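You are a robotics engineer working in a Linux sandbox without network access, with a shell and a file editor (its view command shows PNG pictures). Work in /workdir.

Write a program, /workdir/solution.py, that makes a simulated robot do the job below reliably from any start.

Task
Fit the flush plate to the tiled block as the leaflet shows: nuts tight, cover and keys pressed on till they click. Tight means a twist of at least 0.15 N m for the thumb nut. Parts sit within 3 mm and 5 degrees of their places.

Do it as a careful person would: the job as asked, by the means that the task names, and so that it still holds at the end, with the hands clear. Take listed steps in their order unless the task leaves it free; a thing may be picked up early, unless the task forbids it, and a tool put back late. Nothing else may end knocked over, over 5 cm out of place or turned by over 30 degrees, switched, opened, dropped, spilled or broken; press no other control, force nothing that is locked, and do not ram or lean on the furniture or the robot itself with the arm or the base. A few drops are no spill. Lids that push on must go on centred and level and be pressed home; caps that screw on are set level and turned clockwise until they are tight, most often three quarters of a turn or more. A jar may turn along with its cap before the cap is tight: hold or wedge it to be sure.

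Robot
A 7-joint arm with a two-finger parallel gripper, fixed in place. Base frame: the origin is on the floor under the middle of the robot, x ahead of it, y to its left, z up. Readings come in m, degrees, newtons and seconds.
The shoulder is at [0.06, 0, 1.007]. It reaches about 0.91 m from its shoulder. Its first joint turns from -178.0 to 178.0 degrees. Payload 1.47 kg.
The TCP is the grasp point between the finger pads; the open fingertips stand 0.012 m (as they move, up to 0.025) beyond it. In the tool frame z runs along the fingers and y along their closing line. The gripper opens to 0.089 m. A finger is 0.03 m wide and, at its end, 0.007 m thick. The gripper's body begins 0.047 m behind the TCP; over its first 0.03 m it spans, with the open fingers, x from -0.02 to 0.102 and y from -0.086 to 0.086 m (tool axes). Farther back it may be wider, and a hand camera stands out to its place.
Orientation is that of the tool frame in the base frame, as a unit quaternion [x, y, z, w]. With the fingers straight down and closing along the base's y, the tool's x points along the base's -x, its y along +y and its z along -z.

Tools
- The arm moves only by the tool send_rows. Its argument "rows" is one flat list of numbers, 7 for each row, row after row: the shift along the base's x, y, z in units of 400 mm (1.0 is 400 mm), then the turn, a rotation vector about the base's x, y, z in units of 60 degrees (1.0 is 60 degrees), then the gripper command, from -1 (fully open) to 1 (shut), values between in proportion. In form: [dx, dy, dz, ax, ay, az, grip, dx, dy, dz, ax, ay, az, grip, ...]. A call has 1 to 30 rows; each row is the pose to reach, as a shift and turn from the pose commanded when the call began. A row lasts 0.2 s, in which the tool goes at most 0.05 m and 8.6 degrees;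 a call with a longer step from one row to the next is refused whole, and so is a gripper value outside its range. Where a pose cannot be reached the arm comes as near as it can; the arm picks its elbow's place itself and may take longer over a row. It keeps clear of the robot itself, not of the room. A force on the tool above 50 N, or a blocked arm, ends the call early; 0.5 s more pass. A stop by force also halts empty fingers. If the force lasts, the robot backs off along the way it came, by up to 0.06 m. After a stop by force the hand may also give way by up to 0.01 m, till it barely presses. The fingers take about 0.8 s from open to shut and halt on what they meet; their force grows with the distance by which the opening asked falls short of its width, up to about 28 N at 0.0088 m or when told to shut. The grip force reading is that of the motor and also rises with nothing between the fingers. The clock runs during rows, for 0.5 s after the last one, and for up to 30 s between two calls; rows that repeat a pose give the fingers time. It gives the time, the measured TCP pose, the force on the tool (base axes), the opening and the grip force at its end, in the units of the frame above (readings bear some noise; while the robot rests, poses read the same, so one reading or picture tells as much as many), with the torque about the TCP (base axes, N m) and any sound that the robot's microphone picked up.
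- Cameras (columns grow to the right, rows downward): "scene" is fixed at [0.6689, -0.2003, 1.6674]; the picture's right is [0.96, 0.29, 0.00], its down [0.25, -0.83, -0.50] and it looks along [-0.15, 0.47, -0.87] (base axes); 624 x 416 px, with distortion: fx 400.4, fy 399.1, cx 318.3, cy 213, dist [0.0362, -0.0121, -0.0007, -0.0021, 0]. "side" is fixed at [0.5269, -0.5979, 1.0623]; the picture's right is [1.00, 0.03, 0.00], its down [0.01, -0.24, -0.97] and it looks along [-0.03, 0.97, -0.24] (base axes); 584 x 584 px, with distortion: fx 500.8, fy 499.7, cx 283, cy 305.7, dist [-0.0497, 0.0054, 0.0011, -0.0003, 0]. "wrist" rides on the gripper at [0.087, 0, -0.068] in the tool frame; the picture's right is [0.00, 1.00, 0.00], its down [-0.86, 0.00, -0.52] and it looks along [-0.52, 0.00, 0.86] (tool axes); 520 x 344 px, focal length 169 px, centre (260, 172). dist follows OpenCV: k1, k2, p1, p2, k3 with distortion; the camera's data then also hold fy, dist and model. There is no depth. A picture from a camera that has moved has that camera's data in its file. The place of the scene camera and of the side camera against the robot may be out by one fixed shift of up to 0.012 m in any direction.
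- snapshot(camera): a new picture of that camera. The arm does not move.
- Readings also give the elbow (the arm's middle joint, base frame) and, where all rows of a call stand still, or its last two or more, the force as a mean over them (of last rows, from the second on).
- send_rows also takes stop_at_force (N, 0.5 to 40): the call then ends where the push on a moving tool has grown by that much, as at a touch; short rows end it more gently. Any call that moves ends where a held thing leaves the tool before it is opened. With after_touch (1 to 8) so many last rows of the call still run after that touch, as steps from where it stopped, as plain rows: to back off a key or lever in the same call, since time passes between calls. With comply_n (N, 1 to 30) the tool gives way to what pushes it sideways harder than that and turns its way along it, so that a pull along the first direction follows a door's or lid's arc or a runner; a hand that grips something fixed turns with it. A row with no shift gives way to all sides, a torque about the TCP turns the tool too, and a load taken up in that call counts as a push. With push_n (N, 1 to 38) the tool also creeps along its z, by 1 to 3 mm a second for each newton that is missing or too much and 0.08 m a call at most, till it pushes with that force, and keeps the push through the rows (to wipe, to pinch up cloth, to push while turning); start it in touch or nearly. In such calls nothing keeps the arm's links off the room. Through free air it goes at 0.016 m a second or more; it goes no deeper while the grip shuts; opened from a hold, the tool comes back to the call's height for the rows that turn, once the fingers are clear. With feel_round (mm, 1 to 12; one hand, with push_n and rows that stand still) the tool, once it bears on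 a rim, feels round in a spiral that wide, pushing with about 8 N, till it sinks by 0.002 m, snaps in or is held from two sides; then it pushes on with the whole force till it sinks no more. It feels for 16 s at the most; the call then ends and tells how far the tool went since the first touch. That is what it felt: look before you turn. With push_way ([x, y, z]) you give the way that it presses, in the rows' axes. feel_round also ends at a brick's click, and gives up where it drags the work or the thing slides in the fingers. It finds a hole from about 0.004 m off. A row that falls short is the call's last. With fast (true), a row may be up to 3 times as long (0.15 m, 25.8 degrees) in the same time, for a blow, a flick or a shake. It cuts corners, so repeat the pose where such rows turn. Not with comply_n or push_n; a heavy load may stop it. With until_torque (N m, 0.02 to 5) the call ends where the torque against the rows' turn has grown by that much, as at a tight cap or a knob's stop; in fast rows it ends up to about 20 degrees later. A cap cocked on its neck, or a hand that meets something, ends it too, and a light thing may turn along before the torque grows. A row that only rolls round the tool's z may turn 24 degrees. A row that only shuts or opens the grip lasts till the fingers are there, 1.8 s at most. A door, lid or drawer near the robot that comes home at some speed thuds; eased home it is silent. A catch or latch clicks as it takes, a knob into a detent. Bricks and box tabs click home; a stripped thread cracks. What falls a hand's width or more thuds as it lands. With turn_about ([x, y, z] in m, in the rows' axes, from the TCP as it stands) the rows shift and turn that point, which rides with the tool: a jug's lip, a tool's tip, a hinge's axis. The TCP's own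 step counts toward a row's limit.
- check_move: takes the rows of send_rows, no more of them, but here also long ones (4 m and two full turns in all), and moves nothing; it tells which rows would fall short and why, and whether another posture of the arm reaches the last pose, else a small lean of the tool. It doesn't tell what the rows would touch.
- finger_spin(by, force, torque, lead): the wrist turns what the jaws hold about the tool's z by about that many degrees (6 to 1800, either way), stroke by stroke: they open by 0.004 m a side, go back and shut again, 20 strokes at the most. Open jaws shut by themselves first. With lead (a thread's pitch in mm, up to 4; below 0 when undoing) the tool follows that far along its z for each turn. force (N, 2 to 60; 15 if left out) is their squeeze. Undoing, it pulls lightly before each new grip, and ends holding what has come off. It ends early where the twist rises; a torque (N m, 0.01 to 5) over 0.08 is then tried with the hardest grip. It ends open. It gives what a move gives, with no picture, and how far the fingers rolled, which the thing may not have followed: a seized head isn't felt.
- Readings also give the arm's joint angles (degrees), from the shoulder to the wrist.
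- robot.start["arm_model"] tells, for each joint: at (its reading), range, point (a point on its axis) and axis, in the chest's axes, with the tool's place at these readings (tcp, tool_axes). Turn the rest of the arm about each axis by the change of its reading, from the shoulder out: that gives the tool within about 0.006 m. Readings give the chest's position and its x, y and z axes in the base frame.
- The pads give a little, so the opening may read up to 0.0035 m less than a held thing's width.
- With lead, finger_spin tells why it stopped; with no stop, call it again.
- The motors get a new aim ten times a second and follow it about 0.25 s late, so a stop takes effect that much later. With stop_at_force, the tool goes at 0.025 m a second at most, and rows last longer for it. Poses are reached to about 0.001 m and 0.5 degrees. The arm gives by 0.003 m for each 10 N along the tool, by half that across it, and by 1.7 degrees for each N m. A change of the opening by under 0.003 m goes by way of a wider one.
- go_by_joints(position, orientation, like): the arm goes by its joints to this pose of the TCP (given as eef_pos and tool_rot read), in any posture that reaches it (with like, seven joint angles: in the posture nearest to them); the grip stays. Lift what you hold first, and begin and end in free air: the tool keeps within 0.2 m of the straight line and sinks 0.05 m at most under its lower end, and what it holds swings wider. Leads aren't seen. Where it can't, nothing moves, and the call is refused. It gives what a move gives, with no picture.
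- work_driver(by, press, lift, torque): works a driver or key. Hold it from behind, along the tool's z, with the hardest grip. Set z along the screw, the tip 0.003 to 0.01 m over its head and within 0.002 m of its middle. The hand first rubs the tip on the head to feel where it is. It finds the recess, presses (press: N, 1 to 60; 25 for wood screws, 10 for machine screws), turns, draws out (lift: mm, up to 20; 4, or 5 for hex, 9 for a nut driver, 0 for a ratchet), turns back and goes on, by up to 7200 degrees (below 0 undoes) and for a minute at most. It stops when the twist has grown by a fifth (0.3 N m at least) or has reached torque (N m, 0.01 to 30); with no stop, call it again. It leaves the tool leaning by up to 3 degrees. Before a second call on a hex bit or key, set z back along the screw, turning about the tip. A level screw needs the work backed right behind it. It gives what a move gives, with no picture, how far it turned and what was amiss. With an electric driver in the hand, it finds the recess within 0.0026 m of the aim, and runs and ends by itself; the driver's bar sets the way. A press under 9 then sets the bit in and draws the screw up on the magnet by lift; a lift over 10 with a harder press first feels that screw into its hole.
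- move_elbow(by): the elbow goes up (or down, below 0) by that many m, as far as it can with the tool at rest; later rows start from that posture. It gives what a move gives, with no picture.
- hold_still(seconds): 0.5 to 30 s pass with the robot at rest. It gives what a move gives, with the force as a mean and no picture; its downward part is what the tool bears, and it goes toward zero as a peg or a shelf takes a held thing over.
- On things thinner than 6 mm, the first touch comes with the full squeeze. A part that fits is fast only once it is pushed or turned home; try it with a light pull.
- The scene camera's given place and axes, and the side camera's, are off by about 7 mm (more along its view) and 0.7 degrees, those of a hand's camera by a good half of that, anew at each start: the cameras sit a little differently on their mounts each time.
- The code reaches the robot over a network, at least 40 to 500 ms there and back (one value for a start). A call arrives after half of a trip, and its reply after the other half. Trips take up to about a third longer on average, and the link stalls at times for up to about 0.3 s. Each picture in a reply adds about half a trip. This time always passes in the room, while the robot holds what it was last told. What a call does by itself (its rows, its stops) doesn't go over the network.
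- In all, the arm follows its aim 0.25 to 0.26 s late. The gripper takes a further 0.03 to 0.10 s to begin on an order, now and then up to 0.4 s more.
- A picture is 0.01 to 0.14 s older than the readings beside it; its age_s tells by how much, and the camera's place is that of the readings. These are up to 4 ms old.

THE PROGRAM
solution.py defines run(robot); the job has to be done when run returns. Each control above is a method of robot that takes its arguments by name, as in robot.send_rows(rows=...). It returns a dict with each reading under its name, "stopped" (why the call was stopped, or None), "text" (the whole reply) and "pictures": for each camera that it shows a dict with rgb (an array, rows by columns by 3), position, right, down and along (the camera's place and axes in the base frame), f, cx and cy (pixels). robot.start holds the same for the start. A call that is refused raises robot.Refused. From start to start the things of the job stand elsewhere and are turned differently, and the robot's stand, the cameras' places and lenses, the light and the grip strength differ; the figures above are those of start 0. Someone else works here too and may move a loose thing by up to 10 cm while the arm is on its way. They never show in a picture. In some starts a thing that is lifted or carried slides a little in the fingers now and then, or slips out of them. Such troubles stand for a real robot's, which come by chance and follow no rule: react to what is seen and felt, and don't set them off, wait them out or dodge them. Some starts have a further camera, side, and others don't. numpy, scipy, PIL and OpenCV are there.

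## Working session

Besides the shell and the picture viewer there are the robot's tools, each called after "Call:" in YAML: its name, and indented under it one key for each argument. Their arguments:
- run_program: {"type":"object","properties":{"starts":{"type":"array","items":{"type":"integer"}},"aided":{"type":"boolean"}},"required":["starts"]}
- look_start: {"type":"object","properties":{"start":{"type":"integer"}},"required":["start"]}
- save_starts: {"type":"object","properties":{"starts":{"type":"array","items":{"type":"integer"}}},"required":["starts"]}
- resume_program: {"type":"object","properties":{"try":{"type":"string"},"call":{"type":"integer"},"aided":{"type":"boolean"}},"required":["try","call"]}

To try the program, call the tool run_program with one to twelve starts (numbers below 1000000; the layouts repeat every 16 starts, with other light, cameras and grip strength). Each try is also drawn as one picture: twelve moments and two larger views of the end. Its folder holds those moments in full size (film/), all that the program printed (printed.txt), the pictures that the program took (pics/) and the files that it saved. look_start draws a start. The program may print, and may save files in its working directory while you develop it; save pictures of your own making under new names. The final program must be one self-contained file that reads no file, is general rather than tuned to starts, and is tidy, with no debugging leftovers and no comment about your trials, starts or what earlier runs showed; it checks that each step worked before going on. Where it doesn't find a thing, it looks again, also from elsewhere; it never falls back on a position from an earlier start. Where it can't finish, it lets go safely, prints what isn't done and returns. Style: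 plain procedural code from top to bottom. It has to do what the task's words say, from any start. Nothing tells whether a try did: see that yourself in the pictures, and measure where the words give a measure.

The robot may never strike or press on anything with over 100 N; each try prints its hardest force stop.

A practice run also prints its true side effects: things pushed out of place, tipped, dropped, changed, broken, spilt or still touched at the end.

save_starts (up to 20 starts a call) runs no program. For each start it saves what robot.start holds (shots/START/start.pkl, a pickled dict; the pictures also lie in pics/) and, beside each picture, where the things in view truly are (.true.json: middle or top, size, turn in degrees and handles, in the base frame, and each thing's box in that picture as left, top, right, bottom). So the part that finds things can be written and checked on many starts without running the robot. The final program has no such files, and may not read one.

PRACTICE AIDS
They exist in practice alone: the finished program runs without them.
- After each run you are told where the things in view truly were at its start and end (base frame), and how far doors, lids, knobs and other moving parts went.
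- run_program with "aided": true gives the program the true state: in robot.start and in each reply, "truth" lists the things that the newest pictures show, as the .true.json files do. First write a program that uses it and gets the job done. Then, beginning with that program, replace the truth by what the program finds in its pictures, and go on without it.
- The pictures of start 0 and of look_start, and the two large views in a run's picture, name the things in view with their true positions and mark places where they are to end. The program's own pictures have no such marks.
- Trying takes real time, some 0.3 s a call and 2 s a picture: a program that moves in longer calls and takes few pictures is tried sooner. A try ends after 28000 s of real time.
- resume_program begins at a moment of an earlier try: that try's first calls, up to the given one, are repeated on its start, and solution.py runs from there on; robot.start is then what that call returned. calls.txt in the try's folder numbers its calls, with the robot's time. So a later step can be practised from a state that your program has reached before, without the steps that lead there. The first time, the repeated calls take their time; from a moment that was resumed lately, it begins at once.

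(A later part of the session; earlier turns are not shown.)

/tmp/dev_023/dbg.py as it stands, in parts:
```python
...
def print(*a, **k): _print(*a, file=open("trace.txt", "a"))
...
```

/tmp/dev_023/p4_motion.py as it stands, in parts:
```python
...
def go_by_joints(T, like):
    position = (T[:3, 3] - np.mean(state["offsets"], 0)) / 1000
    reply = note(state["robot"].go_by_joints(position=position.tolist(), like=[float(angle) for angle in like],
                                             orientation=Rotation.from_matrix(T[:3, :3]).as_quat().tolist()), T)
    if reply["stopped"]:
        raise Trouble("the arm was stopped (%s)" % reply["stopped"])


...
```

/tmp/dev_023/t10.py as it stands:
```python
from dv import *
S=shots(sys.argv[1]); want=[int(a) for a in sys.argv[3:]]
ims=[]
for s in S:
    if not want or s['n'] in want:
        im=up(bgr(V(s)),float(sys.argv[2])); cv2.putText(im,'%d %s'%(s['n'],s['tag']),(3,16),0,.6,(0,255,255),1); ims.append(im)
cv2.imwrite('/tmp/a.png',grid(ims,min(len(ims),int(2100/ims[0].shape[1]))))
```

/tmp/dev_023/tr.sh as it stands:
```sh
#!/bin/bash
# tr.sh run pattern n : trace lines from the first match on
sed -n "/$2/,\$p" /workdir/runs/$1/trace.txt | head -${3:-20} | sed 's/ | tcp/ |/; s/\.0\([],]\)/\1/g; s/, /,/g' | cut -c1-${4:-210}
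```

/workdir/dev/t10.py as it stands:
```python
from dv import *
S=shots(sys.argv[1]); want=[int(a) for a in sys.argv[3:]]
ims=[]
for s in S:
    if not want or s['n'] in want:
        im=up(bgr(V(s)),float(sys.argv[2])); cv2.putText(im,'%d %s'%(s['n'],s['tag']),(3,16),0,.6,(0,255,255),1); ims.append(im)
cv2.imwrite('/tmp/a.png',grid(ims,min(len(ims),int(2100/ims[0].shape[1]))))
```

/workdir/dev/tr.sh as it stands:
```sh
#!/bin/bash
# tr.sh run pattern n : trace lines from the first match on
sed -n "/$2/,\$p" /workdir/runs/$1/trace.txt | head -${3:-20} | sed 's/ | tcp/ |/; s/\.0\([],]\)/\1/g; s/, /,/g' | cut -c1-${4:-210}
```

Call:
run_program:
  starts: [33,34,35,36,37,40,41,42,44,45,46,47]
  aided: true

```text
start 33: the program ran to its end; ended at 468 s after 278 calls; force stops 0; side effects: none; picture: runs/024_start33/film.png
truly, at the start (base frame, m): rocker middle [0.319, 0.096, 0.748], turned -179.0 degrees; push rod middle [0.381, -0.4, 0.753], turned -8.0 degrees; rocker middle [0.349, -0.029, 0.748], turned -7.0 degrees; push rod middle [0.297, -0.569, 0.747], turned -79.0 degrees; guide plate middle [0.393, 0.24, 0.754], turned -88.0 degrees; mounting frame middle [0.538, 0.187, 0.753], turned -88.0 degrees; thumb nut middle [0.297, -0.365, 0.745], turned 27.0 degrees; thumb nut middle [0.377, -0.359, 0.751], turned 20.0 degrees; cover plate middle [0.53, -0.4, 0.758], turned -90.0 degrees; large flush key middle [0.334, -0.196, 0.748], turned -35.0 degrees; small flush key middle [0.546, -0.594, 0.748], turned -113.0 degrees; key board middle [0.47, -0.4, 0.758], turned -90.0 degrees
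truly, at the end (base frame, m): rocker middle [0.501, -0.131, 0.768], turned -90.0 degrees; push rod middle [0.489, -0.079, 0.779], turned -9.0 degrees; rocker middle [0.501, -0.078, 0.768], turned -90.0 degrees; push rod middle [0.49, -0.132, 0.779], turned 165.0 degrees; guide plate middle [0.489, -0.106, 0.789], turned -90.0 degrees; mounting frame middle [0.491, -0.105, 0.793], turned 90.0 degrees; thumb nut middle [0.297, -0.365, 0.745], turned 27.0 degrees; thumb nut middle [0.377, -0.359, 0.751], turned 20.0 degrees; cover plate middle [0.49, -0.105, 0.798], turned -90.0 degrees; large flush key middle [0.49, -0.076, 0.808], turned -90.0 degrees; small flush key middle [0.49, -0.133, 0.808], turned 90.0 degrees; tiled block middle [0.49, -0.105, 0.769], turned -90.0 degrees; rocker board middle [0.476, 0.185, 0.744], turned -88.0 degrees; flush plate leaflet middle [0.79, -0.159, 0.873], turned -95.0 degrees; key board middle [0.47, -0.4, 0.758], turned -90.0 degrees
ALL DONE [(0, 'the rocker is not where it was')]

start 34: the program ran to its end; ended at 402 s after 264 calls; force stops 0; side effects: none; picture: runs/024_start34/film.png
truly, at the start (base frame, m): rocker middle [0.145, 0.494, 0.748], turned 10.0 degrees; push rod middle [0.593, 0.12, 0.753], turned 169.0 degrees; rocker middle [0.272, 0.431, 0.748], turned 86.0 degrees; push rod middle [0.494, 0.122, 0.747], turned 115.0 degrees; guide plate middle [0.117, 0.645, 0.754], turned -45.0 degrees; mounting frame middle [0.259, 0.704, 0.753], turned -45.0 degrees; thumb nut middle [0.398, 0.234, 0.745], turned 176.0 degrees; thumb nut middle [0.57, 0.084, 0.745], turned -67.0 degrees; cover plate middle [0.693, 0.269, 0.758], turned -45.0 degrees; large flush key middle [0.528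, 0.228, 0.754], turned -45.0 degrees; small flush key middle [0.582, 0.175, 0.754], turned -45.0 degrees; key board middle [0.651, 0.226, 0.758], turned -45.0 degrees
truly, at the end (base frame, m): rocker middle [0.482, 0.438, 0.768], turned -45.0 degrees; push rod middle [0.439, 0.467, 0.779], turned 47.0 degrees; rocker middle [0.446, 0.474, 0.768], turned -45.0 degrees; push rod middle [0.475, 0.43, 0.779], turned -149.0 degrees; guide plate middle [0.457, 0.449, 0.789], turned -45.0 degrees; mounting frame middle [0.457, 0.449, 0.793], turned -45.0 degrees; thumb nut middle [0.398, 0.234, 0.745], turned 176.0 degrees; thumb nut middle [0.57, 0.084, 0.745], turned -67.0 degrees; cover plate middle [0.456, 0.449, 0.798], turned -45.0 degrees; large flush key middle [0.436, 0.47, 0.808], turned -45.0 degrees; small flush key middle [0.476, 0.429, 0.808], turned 135.0 degrees; tiled block middle [0.456, 0.449, 0.769], turned -45.0 degrees; key board middle [0.651, 0.226, 0.758], turned -45.0 degrees; flush plate leaflet middle [0.659, 0.676, 0.873], turned -55.0 degrees; rocker board middle [0.215, 0.66, 0.744], turned -45.0 degrees
ALL DONE None

start 35: the program ran to its end; ended at 564 s after 355 calls; force stops 0; side effects: none; picture: runs/024_start35/film.png
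truly, at the start (base frame, m): rocker middle [0.264, 0.457, 0.754], turned 128.0 degrees; push rod middle [0.71, 0.008, 0.747], turned -40.0 degrees; rocker middle [0.306, 0.333, 0.748], turned -91.0 degrees; push rod middle [0.777, 0.004, 0.747], turned 149.0 degrees; guide plate middle [0.161, 0.602, 0.754], turned -47.0 degrees; mounting frame middle [0.305, 0.658, 0.753], turned -47.0 degrees; thumb nut middle [0.442, 0.188, 0.745], turned -89.0 degrees; thumb nut middle [0.565, 0.074, 0.745], turned -118.0 degrees; cover plate middle [0.728, 0.233, 0.758], turned -45.0 degrees; large flush key middle [0.564, 0.193, 0.754], turned -45.0 degrees; small flush key middle [0.624, 0.109, 0.754], turned 87.0 degrees; tiled block middle [0.491, 0.414, 0.769], turned -45.0 degrees
truly, at the end (base frame, m): rocker middle [0.517, 0.403, 0.768], turned -45.0 degrees; push rod middle [0.472, 0.433, 0.779], turned -89.0 degrees; rocker middle [0.481, 0.439, 0.768], turned -45.0 degrees; push rod middle [0.51, 0.396, 0.779], turned -133.0 degrees; guide plate middle [0.491, 0.415, 0.789], turned -45.0 degrees; mounting frame middle [0.492, 0.414, 0.793], turned 135.0 degrees; thumb nut middle [0.442, 0.188, 0.745], turned -89.0 degrees; thumb nut middle [0.565, 0.074, 0.745], turned -118.0 degrees; cover plate middle [0.491, 0.414, 0.798], turned -45.0 degrees; large flush key middle [0.471, 0.434, 0.808], turned -45.0 degrees; small flush key middle [0.511, 0.394, 0.808], turned 135.0 degrees; tiled block middle [0.491, 0.414, 0.769], turned -45.0 degrees; key board middle [0.686, 0.191, 0.758], turned -45.0 degrees; rocker board middle [0.259, 0.615, 0.744], turned -47.0 degrees; flush plate leaflet middle [0.753, 0.582, 0.873], turned -41.0 degrees
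ALL DONE [(2, 'the arm did not get where it was sent (stopped in row 7: the'), (6, 'the fingers met something beside the red rod'), (7, 'the blue rod has moved too far in the fingers')]

start 36: the program ran to its end; ended at 463 s after 252 calls; force stops 0; side effects: none; picture: runs/024_start36/film.png
truly, at the start (base frame, m): rocker middle [0.266, 0.402, 0.754], turned -46.0 degrees; push rod middle [0.785, -0.089, 0.747], turned 14.0 degrees; rocker middle [0.43, 0.176, 0.748], turned -11.0 degrees; push rod middle [0.696, -0.012, 0.753], turned 38.0 degrees; guide plate middle [0.191, 0.479, 0.754], turned -46.0 degrees; mounting frame middle [0.335, 0.536, 0.753], turned -46.0 degrees; thumb nut middle [0.533, 0.017, 0.745], turned -136.0 degrees; thumb nut middle [0.823, -0.024, 0.745], turned 43.0 degrees; cover plate middle [0.764, 0.127, 0.758], turned -45.0 degrees; large flush key middle [0.503, 0.11, 0.748], turned -56.0 degrees; small flush key middle [0.653, 0.033, 0.754], turned -45.0 degrees; tiled block middle [0.527, 0.308, 0.769], turned -45.0 degrees; rocker board middle [0.29, 0.493, 0.744], turned -46.0 degrees; flush plate leaflet middle [0.807, 0.453, 0.873], turned -44.0 degrees
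truly, at the end (base frame, m): rocker middle [0.553, 0.297, 0.768], turned -45.0 degrees; push rod middle [0.508, 0.327, 0.779], turned 51.0 degrees; rocker middle [0.515, 0.334, 0.768], turned -45.0 degrees; push rod middle [0.545, 0.289, 0.779], turned -145.0 degrees; guide plate middle [0.527, 0.308, 0.789], turned -45.0 degrees; mounting frame middle [0.527, 0.308, 0.793], turned 135.0 degrees; thumb nut middle [0.533, 0.017, 0.745], turned -136.0 degrees; thumb nut middle [0.823, -0.024, 0.745], turned 43.0 degrees; cover plate middle [0.527, 0.308, 0.798], turned -45.0 degrees; large flush key middle [0.506, 0.328, 0.808], turned -45.0 degrees; small flush key middle [0.547, 0.288, 0.808], turned -45.0 degrees; tiled block middle [0.527, 0.308, 0.769], turned -45.0 degrees; rocker board middle [0.29, 0.493, 0.744], turned -46.0 degrees; key board middle [0.721, 0.085, 0.758], turned -45.0 degrees; flush plate leaflet middle [0.807, 0.453, 0.873], turned -44.0 degrees
ALL DONE None

start 37: the program ran to its end; ended at 388 s after 265 calls; force stops 0; side effects: none; picture: runs/024_start37/film.png
truly, at the start (base frame, m): rocker middle [0.281, 0.279, 0.748], turned 126.0 degrees; push rod middle [0.739, -0.025, 0.747], turned -106.0 degrees; rocker middle [0.045, 0.454, 0.748], turned 48.0 degrees; push rod middle [0.46, 0.124, 0.753], turned 12.0 degrees; guide plate middle [0.11, 0.535, 0.754], turned -47.0 degrees; mounting frame middle [0.254, 0.589, 0.753], turned -47.0 degrees; thumb nut middle [0.676, -0.133, 0.745], turned -178.0 degrees; thumb nut middle [0.571, -0.022, 0.751], turned -157.0 degrees; cover plate middle [0.654, 0.159, 0.758], turned -46.0 degrees; large flush key middle [0.555, 0.075, 0.754], turned 4.0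 degrees; small flush key middle [0.33, 0.221, 0.748], turned 147.0 degrees; key board middle [0.611, 0.117, 0.758], turned -46.0 degrees
truly, at the end (base frame, m): rocker middle [0.41, 0.368, 0.768], turned -45.0 degrees; push rod middle [0.402, 0.361, 0.779], turned 46.0 degrees; rocker middle [0.447, 0.333, 0.768], turned -45.0 degrees; push rod middle [0.439, 0.325, 0.779], turned -154.0 degrees; guide plate middle [0.42, 0.342, 0.789], turned -45.0 degrees; mounting frame middle [0.421, 0.343, 0.793], turned 135.0 degrees; thumb nut middle [0.676, -0.133, 0.745], turned -178.0 degrees; thumb nut middle [0.571, -0.022, 0.751], turned -157.0 degrees; cover plate middle [0.421, 0.343, 0.798], turned -45.0 degrees; large flush key middle [0.4, 0.363, 0.808], turned 135.0 degrees; small flush key middle [0.44, 0.323, 0.808], turned 135.0 degrees; tiled block middle [0.421, 0.343, 0.769], turned -45.0 degrees; rocker board middle [0.209, 0.547, 0.744], turned -47.0 degrees; key board middle [0.611, 0.117, 0.758], turned -46.0 degrees; flush plate leaflet middle [0.639, 0.553, 0.873], turned -52.0 degrees
ALL DONE None

start 40: the program ran to its end; ended at 22 s after 14 calls; force stops 0; side effects: none; picture: runs/024_start40/film.png
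truly, at the start (base frame, m): rocker middle [0.373, 0.231, 0.748], turned 99.0 degrees; push rod middle [0.608, -0.001, 0.747], turned 66.0 degrees; rocker middle [0.401, 0.39, 0.754], turned 170.0 degrees; push rod middle [0.442, -0.248, 0.753], turned 151.0 degrees; guide plate middle [0.41, 0.522, 0.754], turned -89.0 degrees; mounting frame middle [0.554, 0.465, 0.753], turned -89.0 degrees; thumb nut middle [0.582, -0.353, 0.745], turned -10.0 degrees; thumb nut middle [0.451, -0.378, 0.745], turned 65.0 degrees; cover plate middle [0.575, -0.151, 0.758], turned -90.0 degrees; large flush key middle [0.384, 0.155, 0.748], turned 170.0 degrees; small flush key middle [0.39, 0.038, 0.748], turned -164.0 degrees; rocker board middle [0.492, 0.465, 0.744], turned -89.0 degrees; tiled block middle [0.54, 0.145, 0.769], turned -90.0 degrees
truly, at the end (base frame, m): rocker middle [0.373, 0.231, 0.748], turned 99.0 degrees; push rod middle [0.608, -0.001, 0.747], turned 66.0 degrees; rocker middle [0.401, 0.39, 0.754], turned 170.0 degrees; push rod middle [0.442, -0.248, 0.753], turned 151.0 degrees; guide plate middle [0.41, 0.522, 0.754], turned -89.0 degrees; mounting frame middle [0.554, 0.465, 0.753], turned -89.0 degrees; thumb nut middle [0.582, -0.353, 0.745], turned -10.0 degrees; thumb nut middle [0.451, -0.378, 0.745], turned 65.0 degrees; cover plate middle [0.575, -0.151, 0.758], turned -90.0 degrees; large flush key middle [0.384, 0.155, 0.748], turned 170.0 degrees; small flush key middle [0.39, 0.038, 0.748], turned -164.0 degrees; tiled block middle [0.54, 0.145, 0.769], turned -90.0 degrees; flush plate leaflet middle [0.84, 0.145, 0.873], turned -90.0 degrees; key board middle [0.515, -0.151, 0.758], turned -90.0 degrees; rocker board middle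 [0.492, 0.465, 0.744], turned -89.0 degrees
FAILED step None ~~~~~~~~~~~~^^
Refused: it found no way there; nothing moved
 None

start 41: the program ran to its end; ended at 390 s after 248 calls; force stops 0; side effects: none; picture: runs/024_start41/film.png
truly, at the start (base frame, m): rocker middle [0.156, 0.488, 0.748], turned -132.0 degrees; push rod middle [0.704, 0.063, 0.753], turned 59.0 degrees; rocker middle [0.392, 0.294, 0.748], turned 117.0 degrees; push rod middle [0.586, 0.104, 0.756], turned -14.0 degrees; guide plate middle [0.195, 0.574, 0.754], turned -45.0 degrees; mounting frame middle [0.337, 0.634, 0.753], turned -45.0 degrees; thumb nut middle [0.59, 0.054, 0.745], turned 105.0 degrees; thumb nut middle [0.613, 0.009, 0.745], turned -176.0 degrees; cover plate middle [0.764, 0.198, 0.758], turned -45.0 degrees; large flush key middle [0.461, 0.221, 0.748], turned 97.0 degrees; small flush key middle [0.769, -0.07, 0.748], turned 56.0 degrees; tiled block middle [0.527, 0.378, 0.769], turned -45.0 degrees; key board middle [0.721, 0.156, 0.758], turned -45.0 degrees
truly, at the end (base frame, m): rocker middle [0.553, 0.368, 0.768], turned -45.0 degrees; push rod middle [0.509, 0.396, 0.779], turned -62.0 degrees; rocker middle [0.517, 0.404, 0.768], turned -45.0 degrees; push rod middle [0.545, 0.359, 0.779], turned -159.0 degrees; guide plate middle [0.527, 0.378, 0.789], turned -45.0 degrees; mounting frame middle [0.528, 0.378, 0.793], turned 135.0 degrees; thumb nut middle [0.59, 0.054, 0.745], turned 105.0 degrees; thumb nut middle [0.613, 0.009, 0.745], turned -176.0 degrees; cover plate middle [0.527, 0.378, 0.798], turned -45.0 degrees; large flush key middle [0.506, 0.399, 0.808], turned -45.0 degrees; small flush key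 middle [0.547, 0.358, 0.808], turned -45.0 degrees; tiled block middle [0.527, 0.378, 0.769], turned -45.0 degrees; key board middle [0.721, 0.156, 0.758], turned -45.0 degrees; rocker board middle [0.293, 0.59, 0.744], turned -45.0 degrees; flush plate leaflet middle [0.683, 0.65, 0.873], turned -57.0 degrees; teal mailer front wall middle [0.553, 0.461, 0.483], turned to 0.0 degrees (shut 90.0, open 0.0)
truly, parts that move: teal mailer front wall turns from 90 (shut) to 0 (open) degrees: 0 at the start, 0 to 0 on the way, 0 at the end; teal mailer right front ear turns from 90 (shut) to 0 (open) degrees: -0 at the start, -0 to -0 on the way, -0 at the end; teal mailer left front ear turns from 90 (shut) to 0 (open) degrees: -0 at the start, -0 to -0 on the way, -0 at the end
ALL DONE None

start 42: the program ran to its end; ended at 367 s after 277 calls; force stops 0; side effects: none; picture: runs/024_start42/film.png
truly, at the start (base frame, m): rocker middle [0.28, 0.252, 0.748], turned -3.0 degrees; push rod middle [0.688, -0.13, 0.747], turned 124.0 degrees; rocker middle [0.087, 0.393, 0.748], turned -144.0 degrees; push rod middle [0.552, -0.015, 0.753], turned 121.0 degrees; guide plate middle [0.153, 0.489, 0.754], turned -46.0 degrees; mounting frame middle [0.296, 0.546, 0.753], turned -46.0 degrees; thumb nut middle [0.64, -0.16, 0.745], turned 69.0 degrees; thumb nut middle [0.612, -0.046, 0.751], turned -9.0 degrees; cover plate middle [0.693, 0.127, 0.758], turned -45.0 degrees; large flush key middle [0.528, 0.087, 0.754], turned -45.0 degrees; small flush key middle [0.806, -0.112, 0.748], turned 21.0 degrees; tiled block middle [0.456, 0.308, 0.769], turned -45.0 degrees; key board middle [0.651, 0.085, 0.758], turned -45.0 degrees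; flush plate leaflet middle [0.668, 0.52, 0.873], turned -45.0 degrees
truly, at the end (base frame, m): rocker middle [0.445, 0.334, 0.768], turned -45.0 degrees; push rod middle [0.439, 0.325, 0.779], turned 0.0 degrees; rocker middle [0.483, 0.296, 0.768], turned -45.0 degrees; push rod middle [0.475, 0.288, 0.779], turned -149.0 degrees; guide plate middle [0.456, 0.307, 0.789], turned -45.0 degrees; mounting frame middle [0.457, 0.307, 0.793], turned 135.0 degrees; thumb nut middle [0.64, -0.16, 0.745], turned 69.0 degrees; thumb nut middle [0.612, -0.046, 0.751], turned -9.0 degrees; cover plate middle [0.456, 0.308, 0.798], turned -45.0 degrees; large flush key middle [0.436, 0.328, 0.808], turned -45.0 degrees; small flush key middle [0.476, 0.288, 0.808], turned -45.0 degrees; tiled block middle [0.456, 0.308, 0.769], turned -45.0 degrees; rocker board middle [0.251, 0.503, 0.744], turned -46.0 degrees; flush plate leaflet middle [0.668, 0.52, 0.873], turned -45.0 degrees; key board middle [0.651, 0.085, 0.758], turned -45.0 degrees
ALL DONE None

start 44: the program ran to its end; ended at 409 s after 280 calls; force stops 0; side effects: none; picture: runs/024_start44/film.png
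truly, at the start (base frame, m): rocker middle [0.263, 0.318, 0.748], turned 170.0 degrees; push rod middle [0.783, 0.067, 0.747], turned 92.0 degrees; rocker middle [0.076, 0.478, 0.748], turned 33.0 degrees; push rod middle [0.751, 0.023, 0.747], turned 89.0 degrees; guide plate middle [0.156, 0.56, 0.754], turned -44.0 degrees; mounting frame middle [0.297, 0.621, 0.753], turned -44.0 degrees; thumb nut middle [0.719, 0.013, 0.745], turned -77.0 degrees; thumb nut middle [0.414, 0.139, 0.745], turned -120.0 degrees; cover plate middle [0.693, 0.198, 0.758], turned -45.0 degrees; large flush key middle [0.382, 0.225, 0.748], turned 169.0 degrees; small flush key middle [0.532, 0.032, 0.748], turned 36.0 degrees; tiled block middle [0.456, 0.378, 0.769], turned -45.0 degrees; rocker board middle [0.254, 0.577, 0.744], turned -44.0 degrees; flush plate leaflet middle [0.598, 0.661, 0.873], turned -50.0 degrees
truly, at the end (base frame, m): rocker middle [0.445, 0.405, 0.768], turned -45.0 degrees; push rod middle [0.438, 0.396, 0.779], turned -60.0 degrees; rocker middle [0.482, 0.368, 0.768], turned -45.0 degrees; push rod middle [0.475, 0.361, 0.779], turned 43.0 degrees; guide plate middle [0.456, 0.379, 0.789], turned -45.0 degrees; mounting frame middle [0.456, 0.379, 0.793], turned 135.0 degrees; thumb nut middle [0.719, 0.013, 0.745], turned -77.0 degrees; thumb nut middle [0.414, 0.139, 0.745], turned -120.0 degrees; cover plate middle [0.456, 0.378, 0.798], turned -45.0 degrees; large flush key middle [0.436, 0.399, 0.808], turned 135.0 degrees; small flush key middle [0.476, 0.359, 0.808], turned -45.0 degrees; tiled block middle [0.456, 0.378, 0.769], turned -45.0 degrees; rocker board middle [0.254, 0.577, 0.744], turned -44.0 degrees; key board middle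 [0.651, 0.156, 0.758], turned -45.0 degrees; flush plate leaflet middle [0.598, 0.661, 0.873], turned -50.0 degrees; teal mailer front wall middle [0.482, 0.461, 0.483], turned to 0.0 degrees (shut 90.0, open 0.0)
truly, parts that move: teal mailer front wall turns from 90 (shut) to 0 (open) degrees: 0 at the start, 0 to 0 on the way, 0 at the end; teal mailer right front ear turns from 90 (shut) to 0 (open) degrees: -0 at the start, -0 to -0 on the way, -0 at the end; teal mailer left front ear turns from 90 (shut) to 0 (open) degrees: -0 at the start, -0 to -0 on the way, -0 at the end
ALL DONE None

start 45: the program ran to its end; ended at 379 s after 159 calls; force stops 0; side effects: none; picture: runs/024_start45/film.png
truly, at the start (base frame, m): rocker middle [0.333, 0.458, 0.754], turned 74.0 degrees; push rod middle [0.694, 0.323, 0.752], turned -128.0 degrees; rocker middle [0.168, 0.464, 0.748], turned 61.0 degrees; push rod middle [0.564, 0.22, 0.747], turned 130.0 degrees; guide plate middle [0.217, 0.565, 0.754], turned -42.0 degrees; mounting frame middle [0.357, 0.632, 0.753], turned -42.0 degrees; thumb nut middle [0.737, -0.063, 0.745], turned 134.0 degrees; thumb nut middle [0.887, 0.069, 0.745], turned -102.0 degrees; cover plate middle [0.764, 0.198, 0.758], turned -45.0 degrees; large flush key middle [0.36, 0.334, 0.748], turned 147.0 degrees; small flush key middle [0.653, 0.104, 0.754], turned -45.0 degrees; key board middle [0.721, 0.156, 0.758], turned -45.0 degrees; tiled block middle [0.527, 0.378, 0.769], turned -45.0 degrees
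truly, at the end (base frame, m): rocker middle [0.516, 0.404, 0.768], turned -45.0 degrees; push rod middle [0.694, 0.323, 0.752], turned -128.0 degrees; rocker middle [0.553, 0.367, 0.768], turned -45.0 degrees; push rod middle [0.564, 0.22, 0.747], turned 130.0 degrees; guide plate middle [0.528, 0.377, 0.792], turned -45.0 degrees; mounting frame middle [0.357, 0.632, 0.753], turned -42.0 degrees; thumb nut middle [0.737, -0.063, 0.745], turned 134.0 degrees; thumb nut middle [0.887, 0.069, 0.745], turned -102.0 degrees; cover plate middle [0.764, 0.198, 0.758], turned -45.0 degrees; large flush key middle [0.36, 0.334, 0.748], turned 147.0 degrees; small flush key middle [0.653, 0.104, 0.754], turned -45.0 degrees; rocker board middle [0.315, 0.586, 0.744], turned -42.0 degrees; fingertip towel middle [0.226, 0.877, 0.763], its own corners [[0.277, 0.906, 0.743], [0.307, 0.813, 0.743], [0.252, 0.777, 0.743], [0.257, 0.957, 0.743]], 27% lying open; tiled block middle [0.527, 0.378, 0.769], turned -45.0 degrees
truly, parts that move: teal mailer front wall turns from 90 (shut) to 0 (open) degrees: 0 at the start, 0 to 0 on the way, 0 at the end; teal mailer right front ear turns from 90 (shut) to 0 (open) degrees: -0 at the start, -0 to -0 on the way, -0 at the end; teal mailer left front ear turns from 90 (shut) to 0 (open) degrees: -0 at the start, -0 to -0 on the way, -0 at the end; teal mailer left outer wall turns from 90 (shut) to 0 (open) degrees: 0 at the start, 0 to 0 on the way, 0 at the end; teal mailer left inner wall turns from 90 (shut) to 0 (open) degrees: 0 at the start, 0 to 0 on the way, 0 at the end
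FAILED step 2                                                           ^^^^^^^^^^^^^^^^^^^^^^^^^^^^^^^^^^^^^^^
RuntimeError: thrice: the guide plate was not found
 [(2, 'the arm did not get where it was sent (stopped in row 12: th'), (2, 'the guide plate was not found'), (2, 'the guide plate was not found'), (2, 'the guide plate was not found')]

start 46: the program ran to its end; ended at 505 s after 368 calls; force stops 0; side effects: none; picture: runs/024_start46/film.png
truly, at the start (base frame, m): rocker middle [0.328, -0.185, 0.748], turned -158.0 degrees; push rod middle [0.305, -0.585, 0.747], turned -143.0 degrees; rocker middle [0.346, 0.045, 0.754], turned 73.0 degrees; push rod middle [0.427, -0.52, 0.753], turned 151.0 degrees; guide plate middle [0.355, 0.15, 0.754], turned -85.0 degrees; mounting frame middle [0.502, 0.104, 0.753], turned -85.0 degrees; thumb nut middle [0.363, -0.649, 0.745], turned 113.0 degrees; thumb nut middle [0.518, -0.693, 0.745], turned -49.0 degrees; cover plate middle [0.53, -0.5, 0.758], turned -90.0 degrees; large flush key middle [0.385, -0.412, 0.754], turned -90.0 degrees; small flush key middle [0.315, -0.275, 0.748], turned 94.0 degrees; tiled block middle [0.49, -0.205, 0.769], turned -90.0 degrees; rocker board middle [0.44, 0.099, 0.744], turned -85.0 degrees; flush plate leaflet middle [0.79, -0.228, 0.873], turned -83.0 degrees
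truly, at the end (base frame, m): rocker middle [0.501, -0.179, 0.768], turned -90.0 degrees; push rod middle [0.49, -0.179, 0.779], turned -46.0 degrees; rocker middle [0.501, -0.231, 0.768], turned -90.0 degrees; push rod middle [0.491, -0.23, 0.779], turned 135.0 degrees; guide plate middle [0.491, -0.204, 0.789], turned -90.0 degrees; mounting frame middle [0.49, -0.204, 0.793], turned 90.0 degrees; thumb nut middle [0.363, -0.649, 0.745], turned 113.0 degrees; thumb nut middle [0.518, -0.693, 0.745], turned -49.0 degrees; cover plate middle [0.49, -0.205, 0.798], turned -90.0 degrees; large flush key middle [0.49, -0.176, 0.808], turned -90.0 degrees; small flush key middle [0.49, -0.233, 0.808], turned 90.0 degrees; tiled block middle [0.49, -0.205, 0.769], turned -90.0 degrees; rocker board middle [0.44, 0.099, 0.744], turned -85.0 degrees; flush plate leaflet middle [0.79, -0.228, 0.873], turned -83.0 degrees; key board middle [0.47, -0.5, 0.758], turned -90.0 degrees
ALL DONE [(6, 'the arm did not get where it was sent (stopped in row 6: the'), (6, 'the red rod is not where it was'), (6, 'the red rod has moved too far in the fingers'), (7, 'the blue rod has moved too far in the fingers')]

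start 47: the program ran to its end; ended at 473 s after 320 calls; force stops 0; side effects: none; picture: runs/024_start47/film.png
truly, at the start (base frame, m): rocker middle [0.288, 0.229, 0.748], turned 157.0 degrees; push rod middle [0.561, 0.102, 0.753], turned -83.0 degrees; rocker middle [0.187, 0.377, 0.754], turned -177.0 degrees; push rod middle [0.45, 0.013, 0.747], turned -103.0 degrees; guide plate middle [0.108, 0.479, 0.754], turned -41.0 degrees; mounting frame middle [0.246, 0.549, 0.753], turned -41.0 degrees; thumb nut middle [0.513, 0.11, 0.751], turned 71.0 degrees; thumb nut middle [0.554, -0.069, 0.745], turned 15.0 degrees; cover plate middle [0.702, 0.133, 0.758], turned -46.0 degrees; large flush key middle [0.821, -0.035, 0.748], turned -65.0 degrees; small flush key middle [0.735, -0.145, 0.748], turned -48.0 degrees; rocker board middle [0.205, 0.502, 0.744], turned -41.0 degrees; tiled block middle [0.456, 0.308, 0.769], turned -45.0 degrees
truly, at the end (base frame, m): rocker middle [0.446, 0.333, 0.768], turned -45.0 degrees; push rod middle [0.438, 0.326, 0.779], turned 179.0 degrees; rocker middle [0.482, 0.297, 0.768], turned -45.0 degrees; push rod middle [0.474, 0.29, 0.779], turned -147.0 degrees; guide plate middle [0.456, 0.308, 0.789], turned -45.0 degrees; mounting frame middle [0.457, 0.308, 0.793], turned 135.0 degrees; thumb nut middle [0.513, 0.11, 0.751], turned 71.0 degrees; thumb nut middle [0.554, -0.069, 0.745], turned 15.0 degrees; cover plate middle [0.456, 0.308, 0.798], turned -45.0 degrees; large flush key middle [0.436, 0.328, 0.808], turned -45.0 degrees; small flush key middle [0.476, 0.288, 0.808], turned -45.0 degrees; tiled block middle [0.456, 0.308, 0.769], turned -45.0 degrees; flush plate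 leaflet middle [0.705, 0.482, 0.873], turned -44.0 degrees; key board middle [0.659, 0.091, 0.758], turned -46.0 degrees; rocker board middle [0.205, 0.502, 0.744], turned -41.0 degrees
ALL DONE [(3, 'the arm did not get where it was sent (stopped in row 3: the'), (6, 'the red rod is not where it was')]
```

```bash
cd /workdir/dev
tail -12 ../runs/024_start40/log.txt | cut -c1-420; cat ../runs/024_start40/trace.txt | cut -c1-200 | head -12; echo; ./tr.sh 024_start45 "locate guide" 24 200
```

```text
#7 send_rows {'rows': 11} [None]
   time_s: 13.7 | eef_pos: [0.527, 0.1434, 0.8604] | tool_rot: [0.871, -0.491, -0.001, -0.001] | force: [0.4, 0.3, 0.1] | torque: [0.01, 0.02, 0.02] | width: 0.0886 | grasp_force: 0.1 | joint angles: [-42.5, 24.0, 63.5, 120.4, -27.4, 51.8, 95.5] | elbow: [0.1957, -0.0592, 1.2671] | joints allow a turn about the tool's z of: [90.0, -290.0] | chest position: [0.0002, -0.0001, 1.007] | chest axes: [[1.0, 0.0001, 0.0], [
#8 snapshot {'camera': 'wrist'} [None]
#9 send_rows {'rows': 10} [None]
   time_s: 16.8 | eef_pos: [0.5464, 0.1474, 0.8636] | tool_rot: [0.985, 0.142, -0.102, 0.015] | force: [0.2, 0.4, 0.2] | torque: [-0.01, 0.0, -0.01] | width: 0.0886 | grasp_force: 0.1 | joint angles: [-36.2, 44.1, 67.6, 100.8, -38.8, 77.2, 27.0] | elbow: [0.265, -0.0904, 1.2064] | joints allow a turn about the tool's z of: [170.0, -220.0] | chest position: [0.0002, -0.0001, 1.007] | chest axes: [[1.0, 0.0, 0.0], [0.0
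#10 snapshot {'camera': 'wrist'} [None]
#11 send_rows {'rows': 10} [None]
   time_s: 19.9 | eef_pos: [0.529, 0.1387, 0.8569] | tool_rot: [0.698, 0.716, 0.002, 0.001] | force: [-0.2, -0.2, 0.6] | torque: [0.02, -0.06, 0.0] | width: 0.0886 | grasp_force: 0.1 | joint angles: [-54.6, 51.1, 84.1, 117.6, -56.2, 68.6, -37.1] | elbow: [0.237, -0.1587, 1.191] | joints allow a turn about the tool's z of: [240.0, -140.0] | chest position: [0.0002, -0.0001, 1.007] | chest axes: [[1.0, 0.0, 0.0], [0.0,
#12 snapshot {'camera': 'wrist'} [None]
#13 send_rows {'rows': 1} [None]
   time_s: 21.5 | eef_pos: [0.5271, 0.1387, 0.8864] | tool_rot: [0.698, 0.716, 0.003, 0.001] | force: [-0.2, 0.0, 0.6] | torque: [0.02, 0.0, -0.01] | width: 0.0886 | grasp_force: 0.0 | joint angles: [-56.6, 50.2, 88.4, 116.6, -53.9, 71.9, -37.8] | elbow: [0.2272, -0.1611, 1.1939] | joints allow a turn about the tool's z of: [240.0, -140.0] | chest position: [0.0002, -0.0001, 1.007] | chest axes: [[1.0, 0.0, 0.0001], 
REFUSED go_by_joints it found no way there; nothing moved
#12 20s block q 0.96 | tcp [6.4, -10.8, 71.1] F [-0.2, -0.2, 0.6] w 88.6  
ist(), like=[float(angle) for angle in like],
                 ~~~~~~~~~~~~~~~~~~~~~~~~~~~^^^^^^^^^^^^^^^^^^^^^^^^^^^^^^^^^^^^^^^^^^^^^^^^^^^^^^^^^^^^^^^^^^^
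                                             orientation=Rotation.from_matrix(T[:3, :3]).as_quat().tolist()), T)
                                             ^^^^^^^^^^^^^^^^^^^^^^^^^^^^^^^^^^^^^^^^^^^^^^^^^^^^^^^^^^^^^^^
  File "solution.py", line 1324, in call
    r = getattr(self.robot, name)(**kw)
           ~~~~~~~~~~~~^^

#68 136s locate guide plate [-350.9,-86.6,-36] [-177.5,-0,0] 2 1.0 | [-332,-118.5,77.7] F [0.6,0.7,0.4] w 88.8  
#70 140s refit guide plate [-350.9,-86.7,-35.9] [-177.5,-0.1,-0.2] 1.0 1.0 | [-351.3,-88.5,17.1] F [0.4,0.1,-0.3] w 21.5  
   truth guide plate [-351.2,-87.5,-32.2] yaw 3.1 tilt 0 z [-40,-24]
#70 140s plan True 8.09 6 [-90,0,-0] [0,0,26.5] [0,0,-0.2] [180,0,0] | [-351.3,-88.5,17.1] F [0.4,0.1,-0.3] w 21.5  
#73 145s down [-350.9,-86.7,-9.5] [92.5,0,180] | [-350.9,-86.8,-10.2] F [0,-1,0.6] w 21.5  
#75 146s hold q 1.0 shift [-0.2,0,-0] turn [0.1,-0.4,0.2] TRUE [-0.7,-0.4,-0.7] tilt 0 | [-351,-86.7,-9.8] F [0.1,-0.1,-0.2] w 9.9  
#77 152s TROUBLE the arm did not get where it was sent (stopped in row 12: the held thing left the tool; the commanded pose is now the measured one) | [2.5,1.8,38.9] F [0.4,0.5,0.6] w 0.1 stopped in r
   truth guide plate [-351.2,-87.5,-32.2] yaw 3.1 tilt 0 z [-40,-24]
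#81 158s locate guide plate None 0 0.0 | [-1.2,-37.3,76.8] F [-0.1,0.2,0] w 88.9  
#105 208s TROUBLE the guide plate was not found | [-395.9,-94.6,130.5] F [0,0,0.8] w 88.9  
   truth guide plate [1.6,-0.1,5.8] yaw 0.1 tilt 2 z [-5,16]
#112 250s block again [-0.1,0.2,-0] [-0,0,0] 0.63 | [-4.4,-38.3,151.2] F [-0.5,0.3,0.7] w 88.9  
#134 296s TROUBLE the guide plate was not found | [-399,-91.4,131.8] F [0.4,-0.7,0.5] w 88.9  
   truth guide plate [1.6,-0.1,5.8] yaw 0.1 tilt 2 z [-5,16]
#159 378s TROUBLE the guide plate was not found | [-395.8,-92.4,132.1] F [0,0,-0.2] w 88.9  
   truth guide plate [1.6,-0.1,5.8] yaw 0.1 tilt 2 z [-5,16]
handling of the above exception,another exception occurred:

Traceback (most recent call last):
  File "solution.py",line 1388,in run
    if kind not in SKIP: fit_part(kind,x)
                         ~~~~~~~~^^^^^^^^^
  File "solution.py",line 1300,in fit_part
    trace("TROUBLE",reason); truth(kind); give_up_early(reason)
```

```bash
cd /workdir/dev; ./tr.sh 024_start34 "locate red" 62 190 | grep -v "^   truth"
```

```text
#115 188s locate red rod [322,-123.5,-33.4] [-146.3,0,-0] 2 0.89 | [303.5,-156.9,76.2] F [0.2,0.4,0.7] w 88.6  
#117 190s refit red rod [321.8,-123.8,-33.2] [-145.9,-0,4.1] 0.7 0.62 | [333.4,-124.5,57.9] F [-0.3,-0.1,0.2] w 88.6  
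#119 199s refit red rod [321.6,-123.5,-33.5] [-146.2,0,0.1] 0.71 0.66 | [330.2,-139.2,17.6] F [-0.1,0.5,0.2] w 17.8  
#119 199s plan False 28.05 6 [-90,-10,-0] [0,19.2,21.4] [-229.9,-121.9,-33.2] [-150.6,0,0] | [330.2,-139.2,17.6] F [-0.1,0.5,0.2] w 17.8  
#122 207s down [332.3,-139.5,-12.1] [123.8,10,180] | [332,-138.6,-11.6] F [-0.3,-0.2,1] w 17.8  
#126 216s set down [-229.6,-123,-33.4] [-150.9,-0.1,0] | [-220.5,-139.3,-11.7] F [0.3,-0.4,1.1] w 6.0 stopped in row 6: the force on the tool  
#131 221s locate red rod [-229.5,-121.9,-33.2] [-150.5,0,-0] 2 0.81 | [-211.6,-155.9,75] F [0.4,-0.2,-0.8] w 88.3  
#133 224s refit red rod [-229.6,-121.8,-32.6] [-150.4,-0,1.4] 0.8 0.77 | [-217.5,-125.5,56.7] F [-0.6,-0.2,-0.9] w 88.3  
#135 228s refit red rod [-229.4,-121.6,-32.7] [-150.8,-0,0.6] 0.78 0.66 | [-231.6,-115.9,18.5] F [0,-1,-0.1] w 25.7  
#135 228s plan True 16.52 6 [-90,-18,-0] [0,-6,22.9] [-25.2,-0,23] [101,0,-90] | [-231.6,-115.9,18.5] F [0,-1,-0.1] w 25.7  
#138 233s down [-232.4,-116.4,-9.8] [119.2,18,180] | [-232.5,-115.9,-9.4] F [0.8,-0.9,-0.2] w 25.7  
#140 234s hold q 0.74 shift [0.7,-0,0.3] turn [0,0.2,0] TRUE [0.6,-0.5,0.3] tilt 90 | [-232.6,-115.8,-9.3] F [-0,-0.2,0.2] w 13.7  
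#144 244s hold q 0.65 shift [-0.4,-0,1.5] turn [0,0.4,-0] TRUE [0.4,0,0.4] tilt 1 | [-48.1,-4.3,50.2] F [0.1,0.1,0.6] w 13.7  
#147 247s lowered [-24.8,-0.1,22.9] [101,-0.1,-90.2] | [-47.9,-4.6,29.4] F [0,0.3,0.2] w 13.7  
#154 258s measured red rod [-24.6,0.1,5.4] [0.2,-0.1,-90.1] 0.96 off [0.6,1.6,0.1] 0 0.15 | [-3.3,-20.4,60.8] F [0.2,-0.4,0.6] w 88.7  
#156 262s locate blue rod [263.4,-191.3,-39] [159.6,0,0] 2 0.92 | [245.2,-225.6,75.3] F [0.2,-1.3,-0.6] w 88.7  
#158 266s refit blue rod [263.1,-191.2,-39.5] [160.4,-0,2.5] 0.89 0.89 | [267.7,-202.7,53] F [0,-0.3,0.6] w 88.7  
#162 272s refit blue rod [263.1,-191.2,-39.4] [159.8,0,1.2] 0.85 0.77 | [265.5,-185.1,12.3] F [0.1,0.4,0.1] w 26.6  
#162 272s plan True 16.96 6 [-90,-18,-0] [0,-6,22.9] [26.8,0.1,23] [-94,0,-90] | [265.5,-185.1,12.3] F [0.1,0.4,0.1] w 26.6  
#166 277s down [265.2,-185.6,-16.5] [69.8,18,180] | [265.7,-185.7,-16.6] F [-0.1,0,-0.6] w 26.6  
#168 278s hold q 0.68 shift [-0.3,0,-1.3] turn [-0,-0.5,-0] TRUE [-0.6,-0.2,-1.4] tilt 91 | [265.7,-185.8,-16.7] F [-0.2,-0.2,-0.2] w 13.6  
#173 287s hold q 0.76 shift [-0.9,-0,-0.1] turn [-0,0.1,-0] TRUE [-0.1,0.1,-0.7] tilt 1 | [49.1,-0.9,48.8] F [0.4,-0.1,-1.1] w 13.6  
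#176 291s lowered [26.5,0.4,22] [-93.8,-0.2,-90.1] | [49.1,-1.1,27.8] F [0.1,-0.8,-0.1] w 13.6  
#183 299s measured blue rod [27.2,-0.1,5.5] [0.2,0,-90.1] 0.94 off [0.4,1.5,-0.2] 0 0.08 | [45.8,-22.1,61.1] F [-0.2,-0.5,0.2] w 88.5  
#187 304s locate cover [294.7,40.2,-17] [0,-0,0.1] 2 0.9 | [281.8,2.5,77.9] F [-0.9,-1.4,0.1] w 88.5  
#189 307s refit cover [294.8,40.1,-16.8] [-0.1,0.1,0] 0.9 0.91 | [297.2,41.8,26.4] F [-0.4,-0.8,0.8] w 23.3  
#189 307s plan True 8.06 6 [90,0,-0] [3.1,0,15.9] [-0,0.7,23.8] [-0.1,0,0] | [297.2,41.8,26.4] F [-0.4,-0.8,0.8] w 23.3  
#193 312s down [297.9,40.1,-0.9] [89.9,0,180] | [297.7,40,-1.3] F [0.4,0.7,0] w 23.3  
#195 313s hold q 0.96 shift [-0.2,0.2,-0.3] turn [0.1,0,0.1] TRUE [0.7,0,-0.5] tilt 0 | [297.7,40,-0.9] F [-0.1,-0.2,0.3] w 11.6  
#198 318s hold q 0.92 shift [-0.3,0.2,-0.3] turn [0.1,-0,0.1] TRUE [-0.6,-0,-0.9] tilt 0 | [1.6,2.6,62.9] F [0.6,-0.5,-1.3] w 11.6  
#201 321s lowered [-0.2,0.5,24.3] [-0,0,-0] | [2.9,0.4,40.2] F [-0.3,0,1.8] w 11.6  
   HEARD 202 send_rows snap
#208 329s measured cover [-0,-0,23.5] [-0.1,-0,0] 0.91 off [-0,-0.7,-0.3] 0.01 0.05 | [19.9,-20.5,78.3] F [0.5,0.7,0.6] w 88.6  
#210 332s locate large key [207,-105,-24] [-180,-0,0] 2 1.0 | [193.7,-141.7,75.9] F [0,-0.1,-0.6] w 88.6  
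#212 334s refit large key [207.2,-104.8,-24] [-179.8,0.1,0.5] 0.92 0.88 | [206.1,-104.9,20] F [0.8,-0.4,0.2] w 62.4  
#212 334s plan True 9.63 6 [-90,0,-0] [0,0,16.5] [-29,0,30] [179.9,0,0] | [206.1,-104.9,20] F [0.8,-0.4,0.2] w 62.4  
#216 339s down [207.2,-104.8,-7.5] [90.2,0,180] | [207.3,-105.1,-8.4] F [-0.3,-0.3,0] w 62.4  
#218 340s hold q 0.94 shift [0.2,0.2,-0.3] turn [-0.1,-2.1,0] TRUE [0.4,0.6,-0.1] tilt 0 | [207.1,-105.1,-8.2] F [0.2,-0,0.2] w 50.8  
#221 344s hold q 0.91 shift [-0.5,0.1,0.5] turn [0.1,0.4,0] TRUE [0.1,-0.4,-0] tilt 0 | [-31,-0.6,64] F [-0.6,-0.7,-0.6] w 50.8  
#224 348s lowered [-29,0.2,31.1] [179.8,-0,0.1] | [-29,-0.1,46.9] F [0.4,-0.3,1.2] w 50.8 stopped in row 4: the force on the tool  
   HEARD 231 send_rows snap
#232 358s pressed 6 | [-28.5,-0.2,54.2] F [-2.1,-1.9,6.3] w 0.0  
#236 362s measured large key [-28.6,-0.1,29.6] [0.1,0.3,1.2] 0.84 off [0.4,-0.1,-0.4] 0.15 1.19 | [-7.9,-20.4,83.8] F [0.5,0.9,0.3] w 88.6  
#238 365s locate small key [283.1,-104.7,-24.1] [-179.9,-0,0] 2 1.0 | [265.2,-143,75.3] F [0.3,-0.9,-0.6] w 88.6  
#240 368s refit small key [283.4,-104.7,-23.6] [-179.8,-1.9,-0.2] 0.97 0.99 | [283.4,-103,18.7] F [-0.3,0.2,-0.8] w 75.9  
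#240 368s plan True 10.59 6 [180,0,-0] [0,-0,14] [28.2,-0.1,30] [-0.1,0,0] | [283.4,-103,18.7] F [-0.3,0.2,-0.8] w 75.9  
#243 372s down [283.4,-104.7,-9.6] [0.2,0,180] | [283.2,-104.9,-9.9] F [0.5,-1.2,-0.3] w 75.9  
#245 374s hold q 0.82 shift [0.4,0.1,0.5] turn [-0,-2.5,0] TRUE [-0.5,-0.2,0.5] tilt 0 | [283.3,-104.6,-9.6] F [-0,-0,0.1] w 63.9  
#248 381s hold q 0.99 shift [-0.1,0.1,0.3] turn [0,1.7,-0.1] TRUE [0.1,-0.3,0.8] tilt 0 | [27.4,-0.6,61.6] F [0,-0.3,-0.4] w 63.9  
```

```bash
cd /workdir/runs; grep -v snapshot 024_start40/log.txt | sed 's/| force.*| joint angles/joints/; s/| elbow.*//' | cut -c1-260; echo; for r in 024_*; do python3 - $r <<'EOF'
import sys,re,numpy as np
t=open(sys.argv[1]+'/log.txt').read()
J=np.array([eval(m) for m in re.findall(r'joint angles: (\[.*?\])',t)])
big=[m for m in re.findall(r"#(\d+) go_by_joints.*'like': \[.*?, .*?, 0.0, ",t)]
print(sys.argv[1],'first',J[0].round(),'|j3| max %.0f'%abs(J[:,2]).max(),'|j5| max %.0f'%abs(J[:,4]).max(),'j7',J[:,6].min(),J[:,6].max(),'unwinds',len(big),'refused',t.count('REFUSED'))
EOF
done
```

```text
#1 go_by_joints {'position': [0.5007370458209108, 0.12170981181665322, 0.9532817597251861], 'like': [15.452529960373695, -17.677244018691358, 0.0, 150.59154626215334, -0.043926766372216916, 16.084836776067146, 0.05977303340897429], 'orientation': [0.9548992592
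   time_s: 6.0 | eef_pos: [0.5007, 0.1217, 0.9533] | tool_rot: [0.955, 0.131, 0.265, -0.036] joints: [13.8, -17.6, 1.8, 150.5, 1.6, 16.1, -1.4] 
#3 send_rows {'rows': 3} [None]
   time_s: 8.3 | eef_pos: [0.4916, 0.1959, 0.8461] | tool_rot: [0.954, 0.137, 0.265, -0.037] joints: [-7.3, 4.5, 23.2, 144.3, -70.4, 1.4, 68.9] 
#5 send_rows {'rows': 4} [None]
   time_s: 10.5 | eef_pos: [0.4916, 0.0657, 0.8433] | tool_rot: [0.953, 0.14, 0.264, -0.04] joints: [-86.7, 9.3, 80.0, 151.4, -71.5, -4.1, 46.6] 
#7 send_rows {'rows': 11} [None]
   time_s: 13.7 | eef_pos: [0.527, 0.1434, 0.8604] | tool_rot: [0.871, -0.491, -0.001, -0.001] joints: [-42.5, 24.0, 63.5, 120.4, -27.4, 51.8, 95.5] 
#9 send_rows {'rows': 10} [None]
   time_s: 16.8 | eef_pos: [0.5464, 0.1474, 0.8636] | tool_rot: [0.985, 0.142, -0.102, 0.015] joints: [-36.2, 44.1, 67.6, 100.8, -38.8, 77.2, 27.0] 
#11 send_rows {'rows': 10} [None]
   time_s: 19.9 | eef_pos: [0.529, 0.1387, 0.8569] | tool_rot: [0.698, 0.716, 0.002, 0.001] joints: [-54.6, 51.1, 84.1, 117.6, -56.2, 68.6, -37.1] 
#13 send_rows {'rows': 1} [None]
   time_s: 21.5 | eef_pos: [0.5271, 0.1387, 0.8864] | tool_rot: [0.698, 0.716, 0.003, 0.001] joints: [-56.6, 50.2, 88.4, 116.6, -53.9, 71.9, -37.8] 
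REFUSED go_by_joints it found no way there; nothing moved

024_start33 first [-13. -31.  -1. 161.  -1.  19.   1.] |j3| max 94 |j5| max 61 j7 -153.5 151.2 unwinds 8 refused 0
024_start34 first [ 58.   2.  -9. 131.   1.  17.  -0.] |j3| max 69 |j5| max 33 j7 -117.7 123.1 unwinds 5 refused 0
024_start35 first [ 37.   1.   7. 131.   0.  17.  -1.] |j3| max 60 |j5| max 49 j7 -153.0 131.5 unwinds 9 refused 0
024_start36 first [ 31.  -5.   3. 138.   1.  16.  -1.] |j3| max 52 |j5| max 63 j7 -137.8 122.6 unwinds 6 refused 0
024_start37 first [ 44. -17.  -1. 150.  -1.  16.   0.] |j3| max 90 |j5| max 86 j7 -140.7 148.5 unwinds 10 refused 0
024_start40 first [ 14. -18.   2. 150.   2.  16.  -1.] |j3| max 88 |j5| max 72 j7 -37.8 95.5 unwinds 1 refused 1
024_start41 first [ 31.   4.   8. 128.  -1.  18.   0.] |j3| max 53 |j5| max 44 j7 -131.1 126.9 unwinds 8 refused 0
024_start42 first [ 38. -17.  -0. 150.   0.  16.  -0.] |j3| max 86 |j5| max 83 j7 -105.6 148.6 unwinds 9 refused 0
024_start44 first [ 40.  -8.   4. 142.   2.  16.  -1.] |j3| max 53 |j5| max 65 j7 -143.2 170.2 unwinds 11 refused 0
024_start45 first [ 50.   2. -11. 130.   1.  17.  -1.] |j3| max 60 |j5| max 58 j7 -82.1 70.7 unwinds 6 refused 0
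024_start46 first [-26. -23.   0. 155.  -0.  17.   0.] |j3| max 89 |j5| max 67 j7 -148.2 150.0 unwinds 11 refused 0
024_start47 first [ 36. -21.   1. 154.   1.  17.  -1.] |j3| max 89 |j5| max 58 j7 -145.3 162.6 unwinds 10 refused 0
```

```bash
cd /workdir/dev; python3 t10.py 024_start45 1.9 81 112
```

```text
(no output)
```

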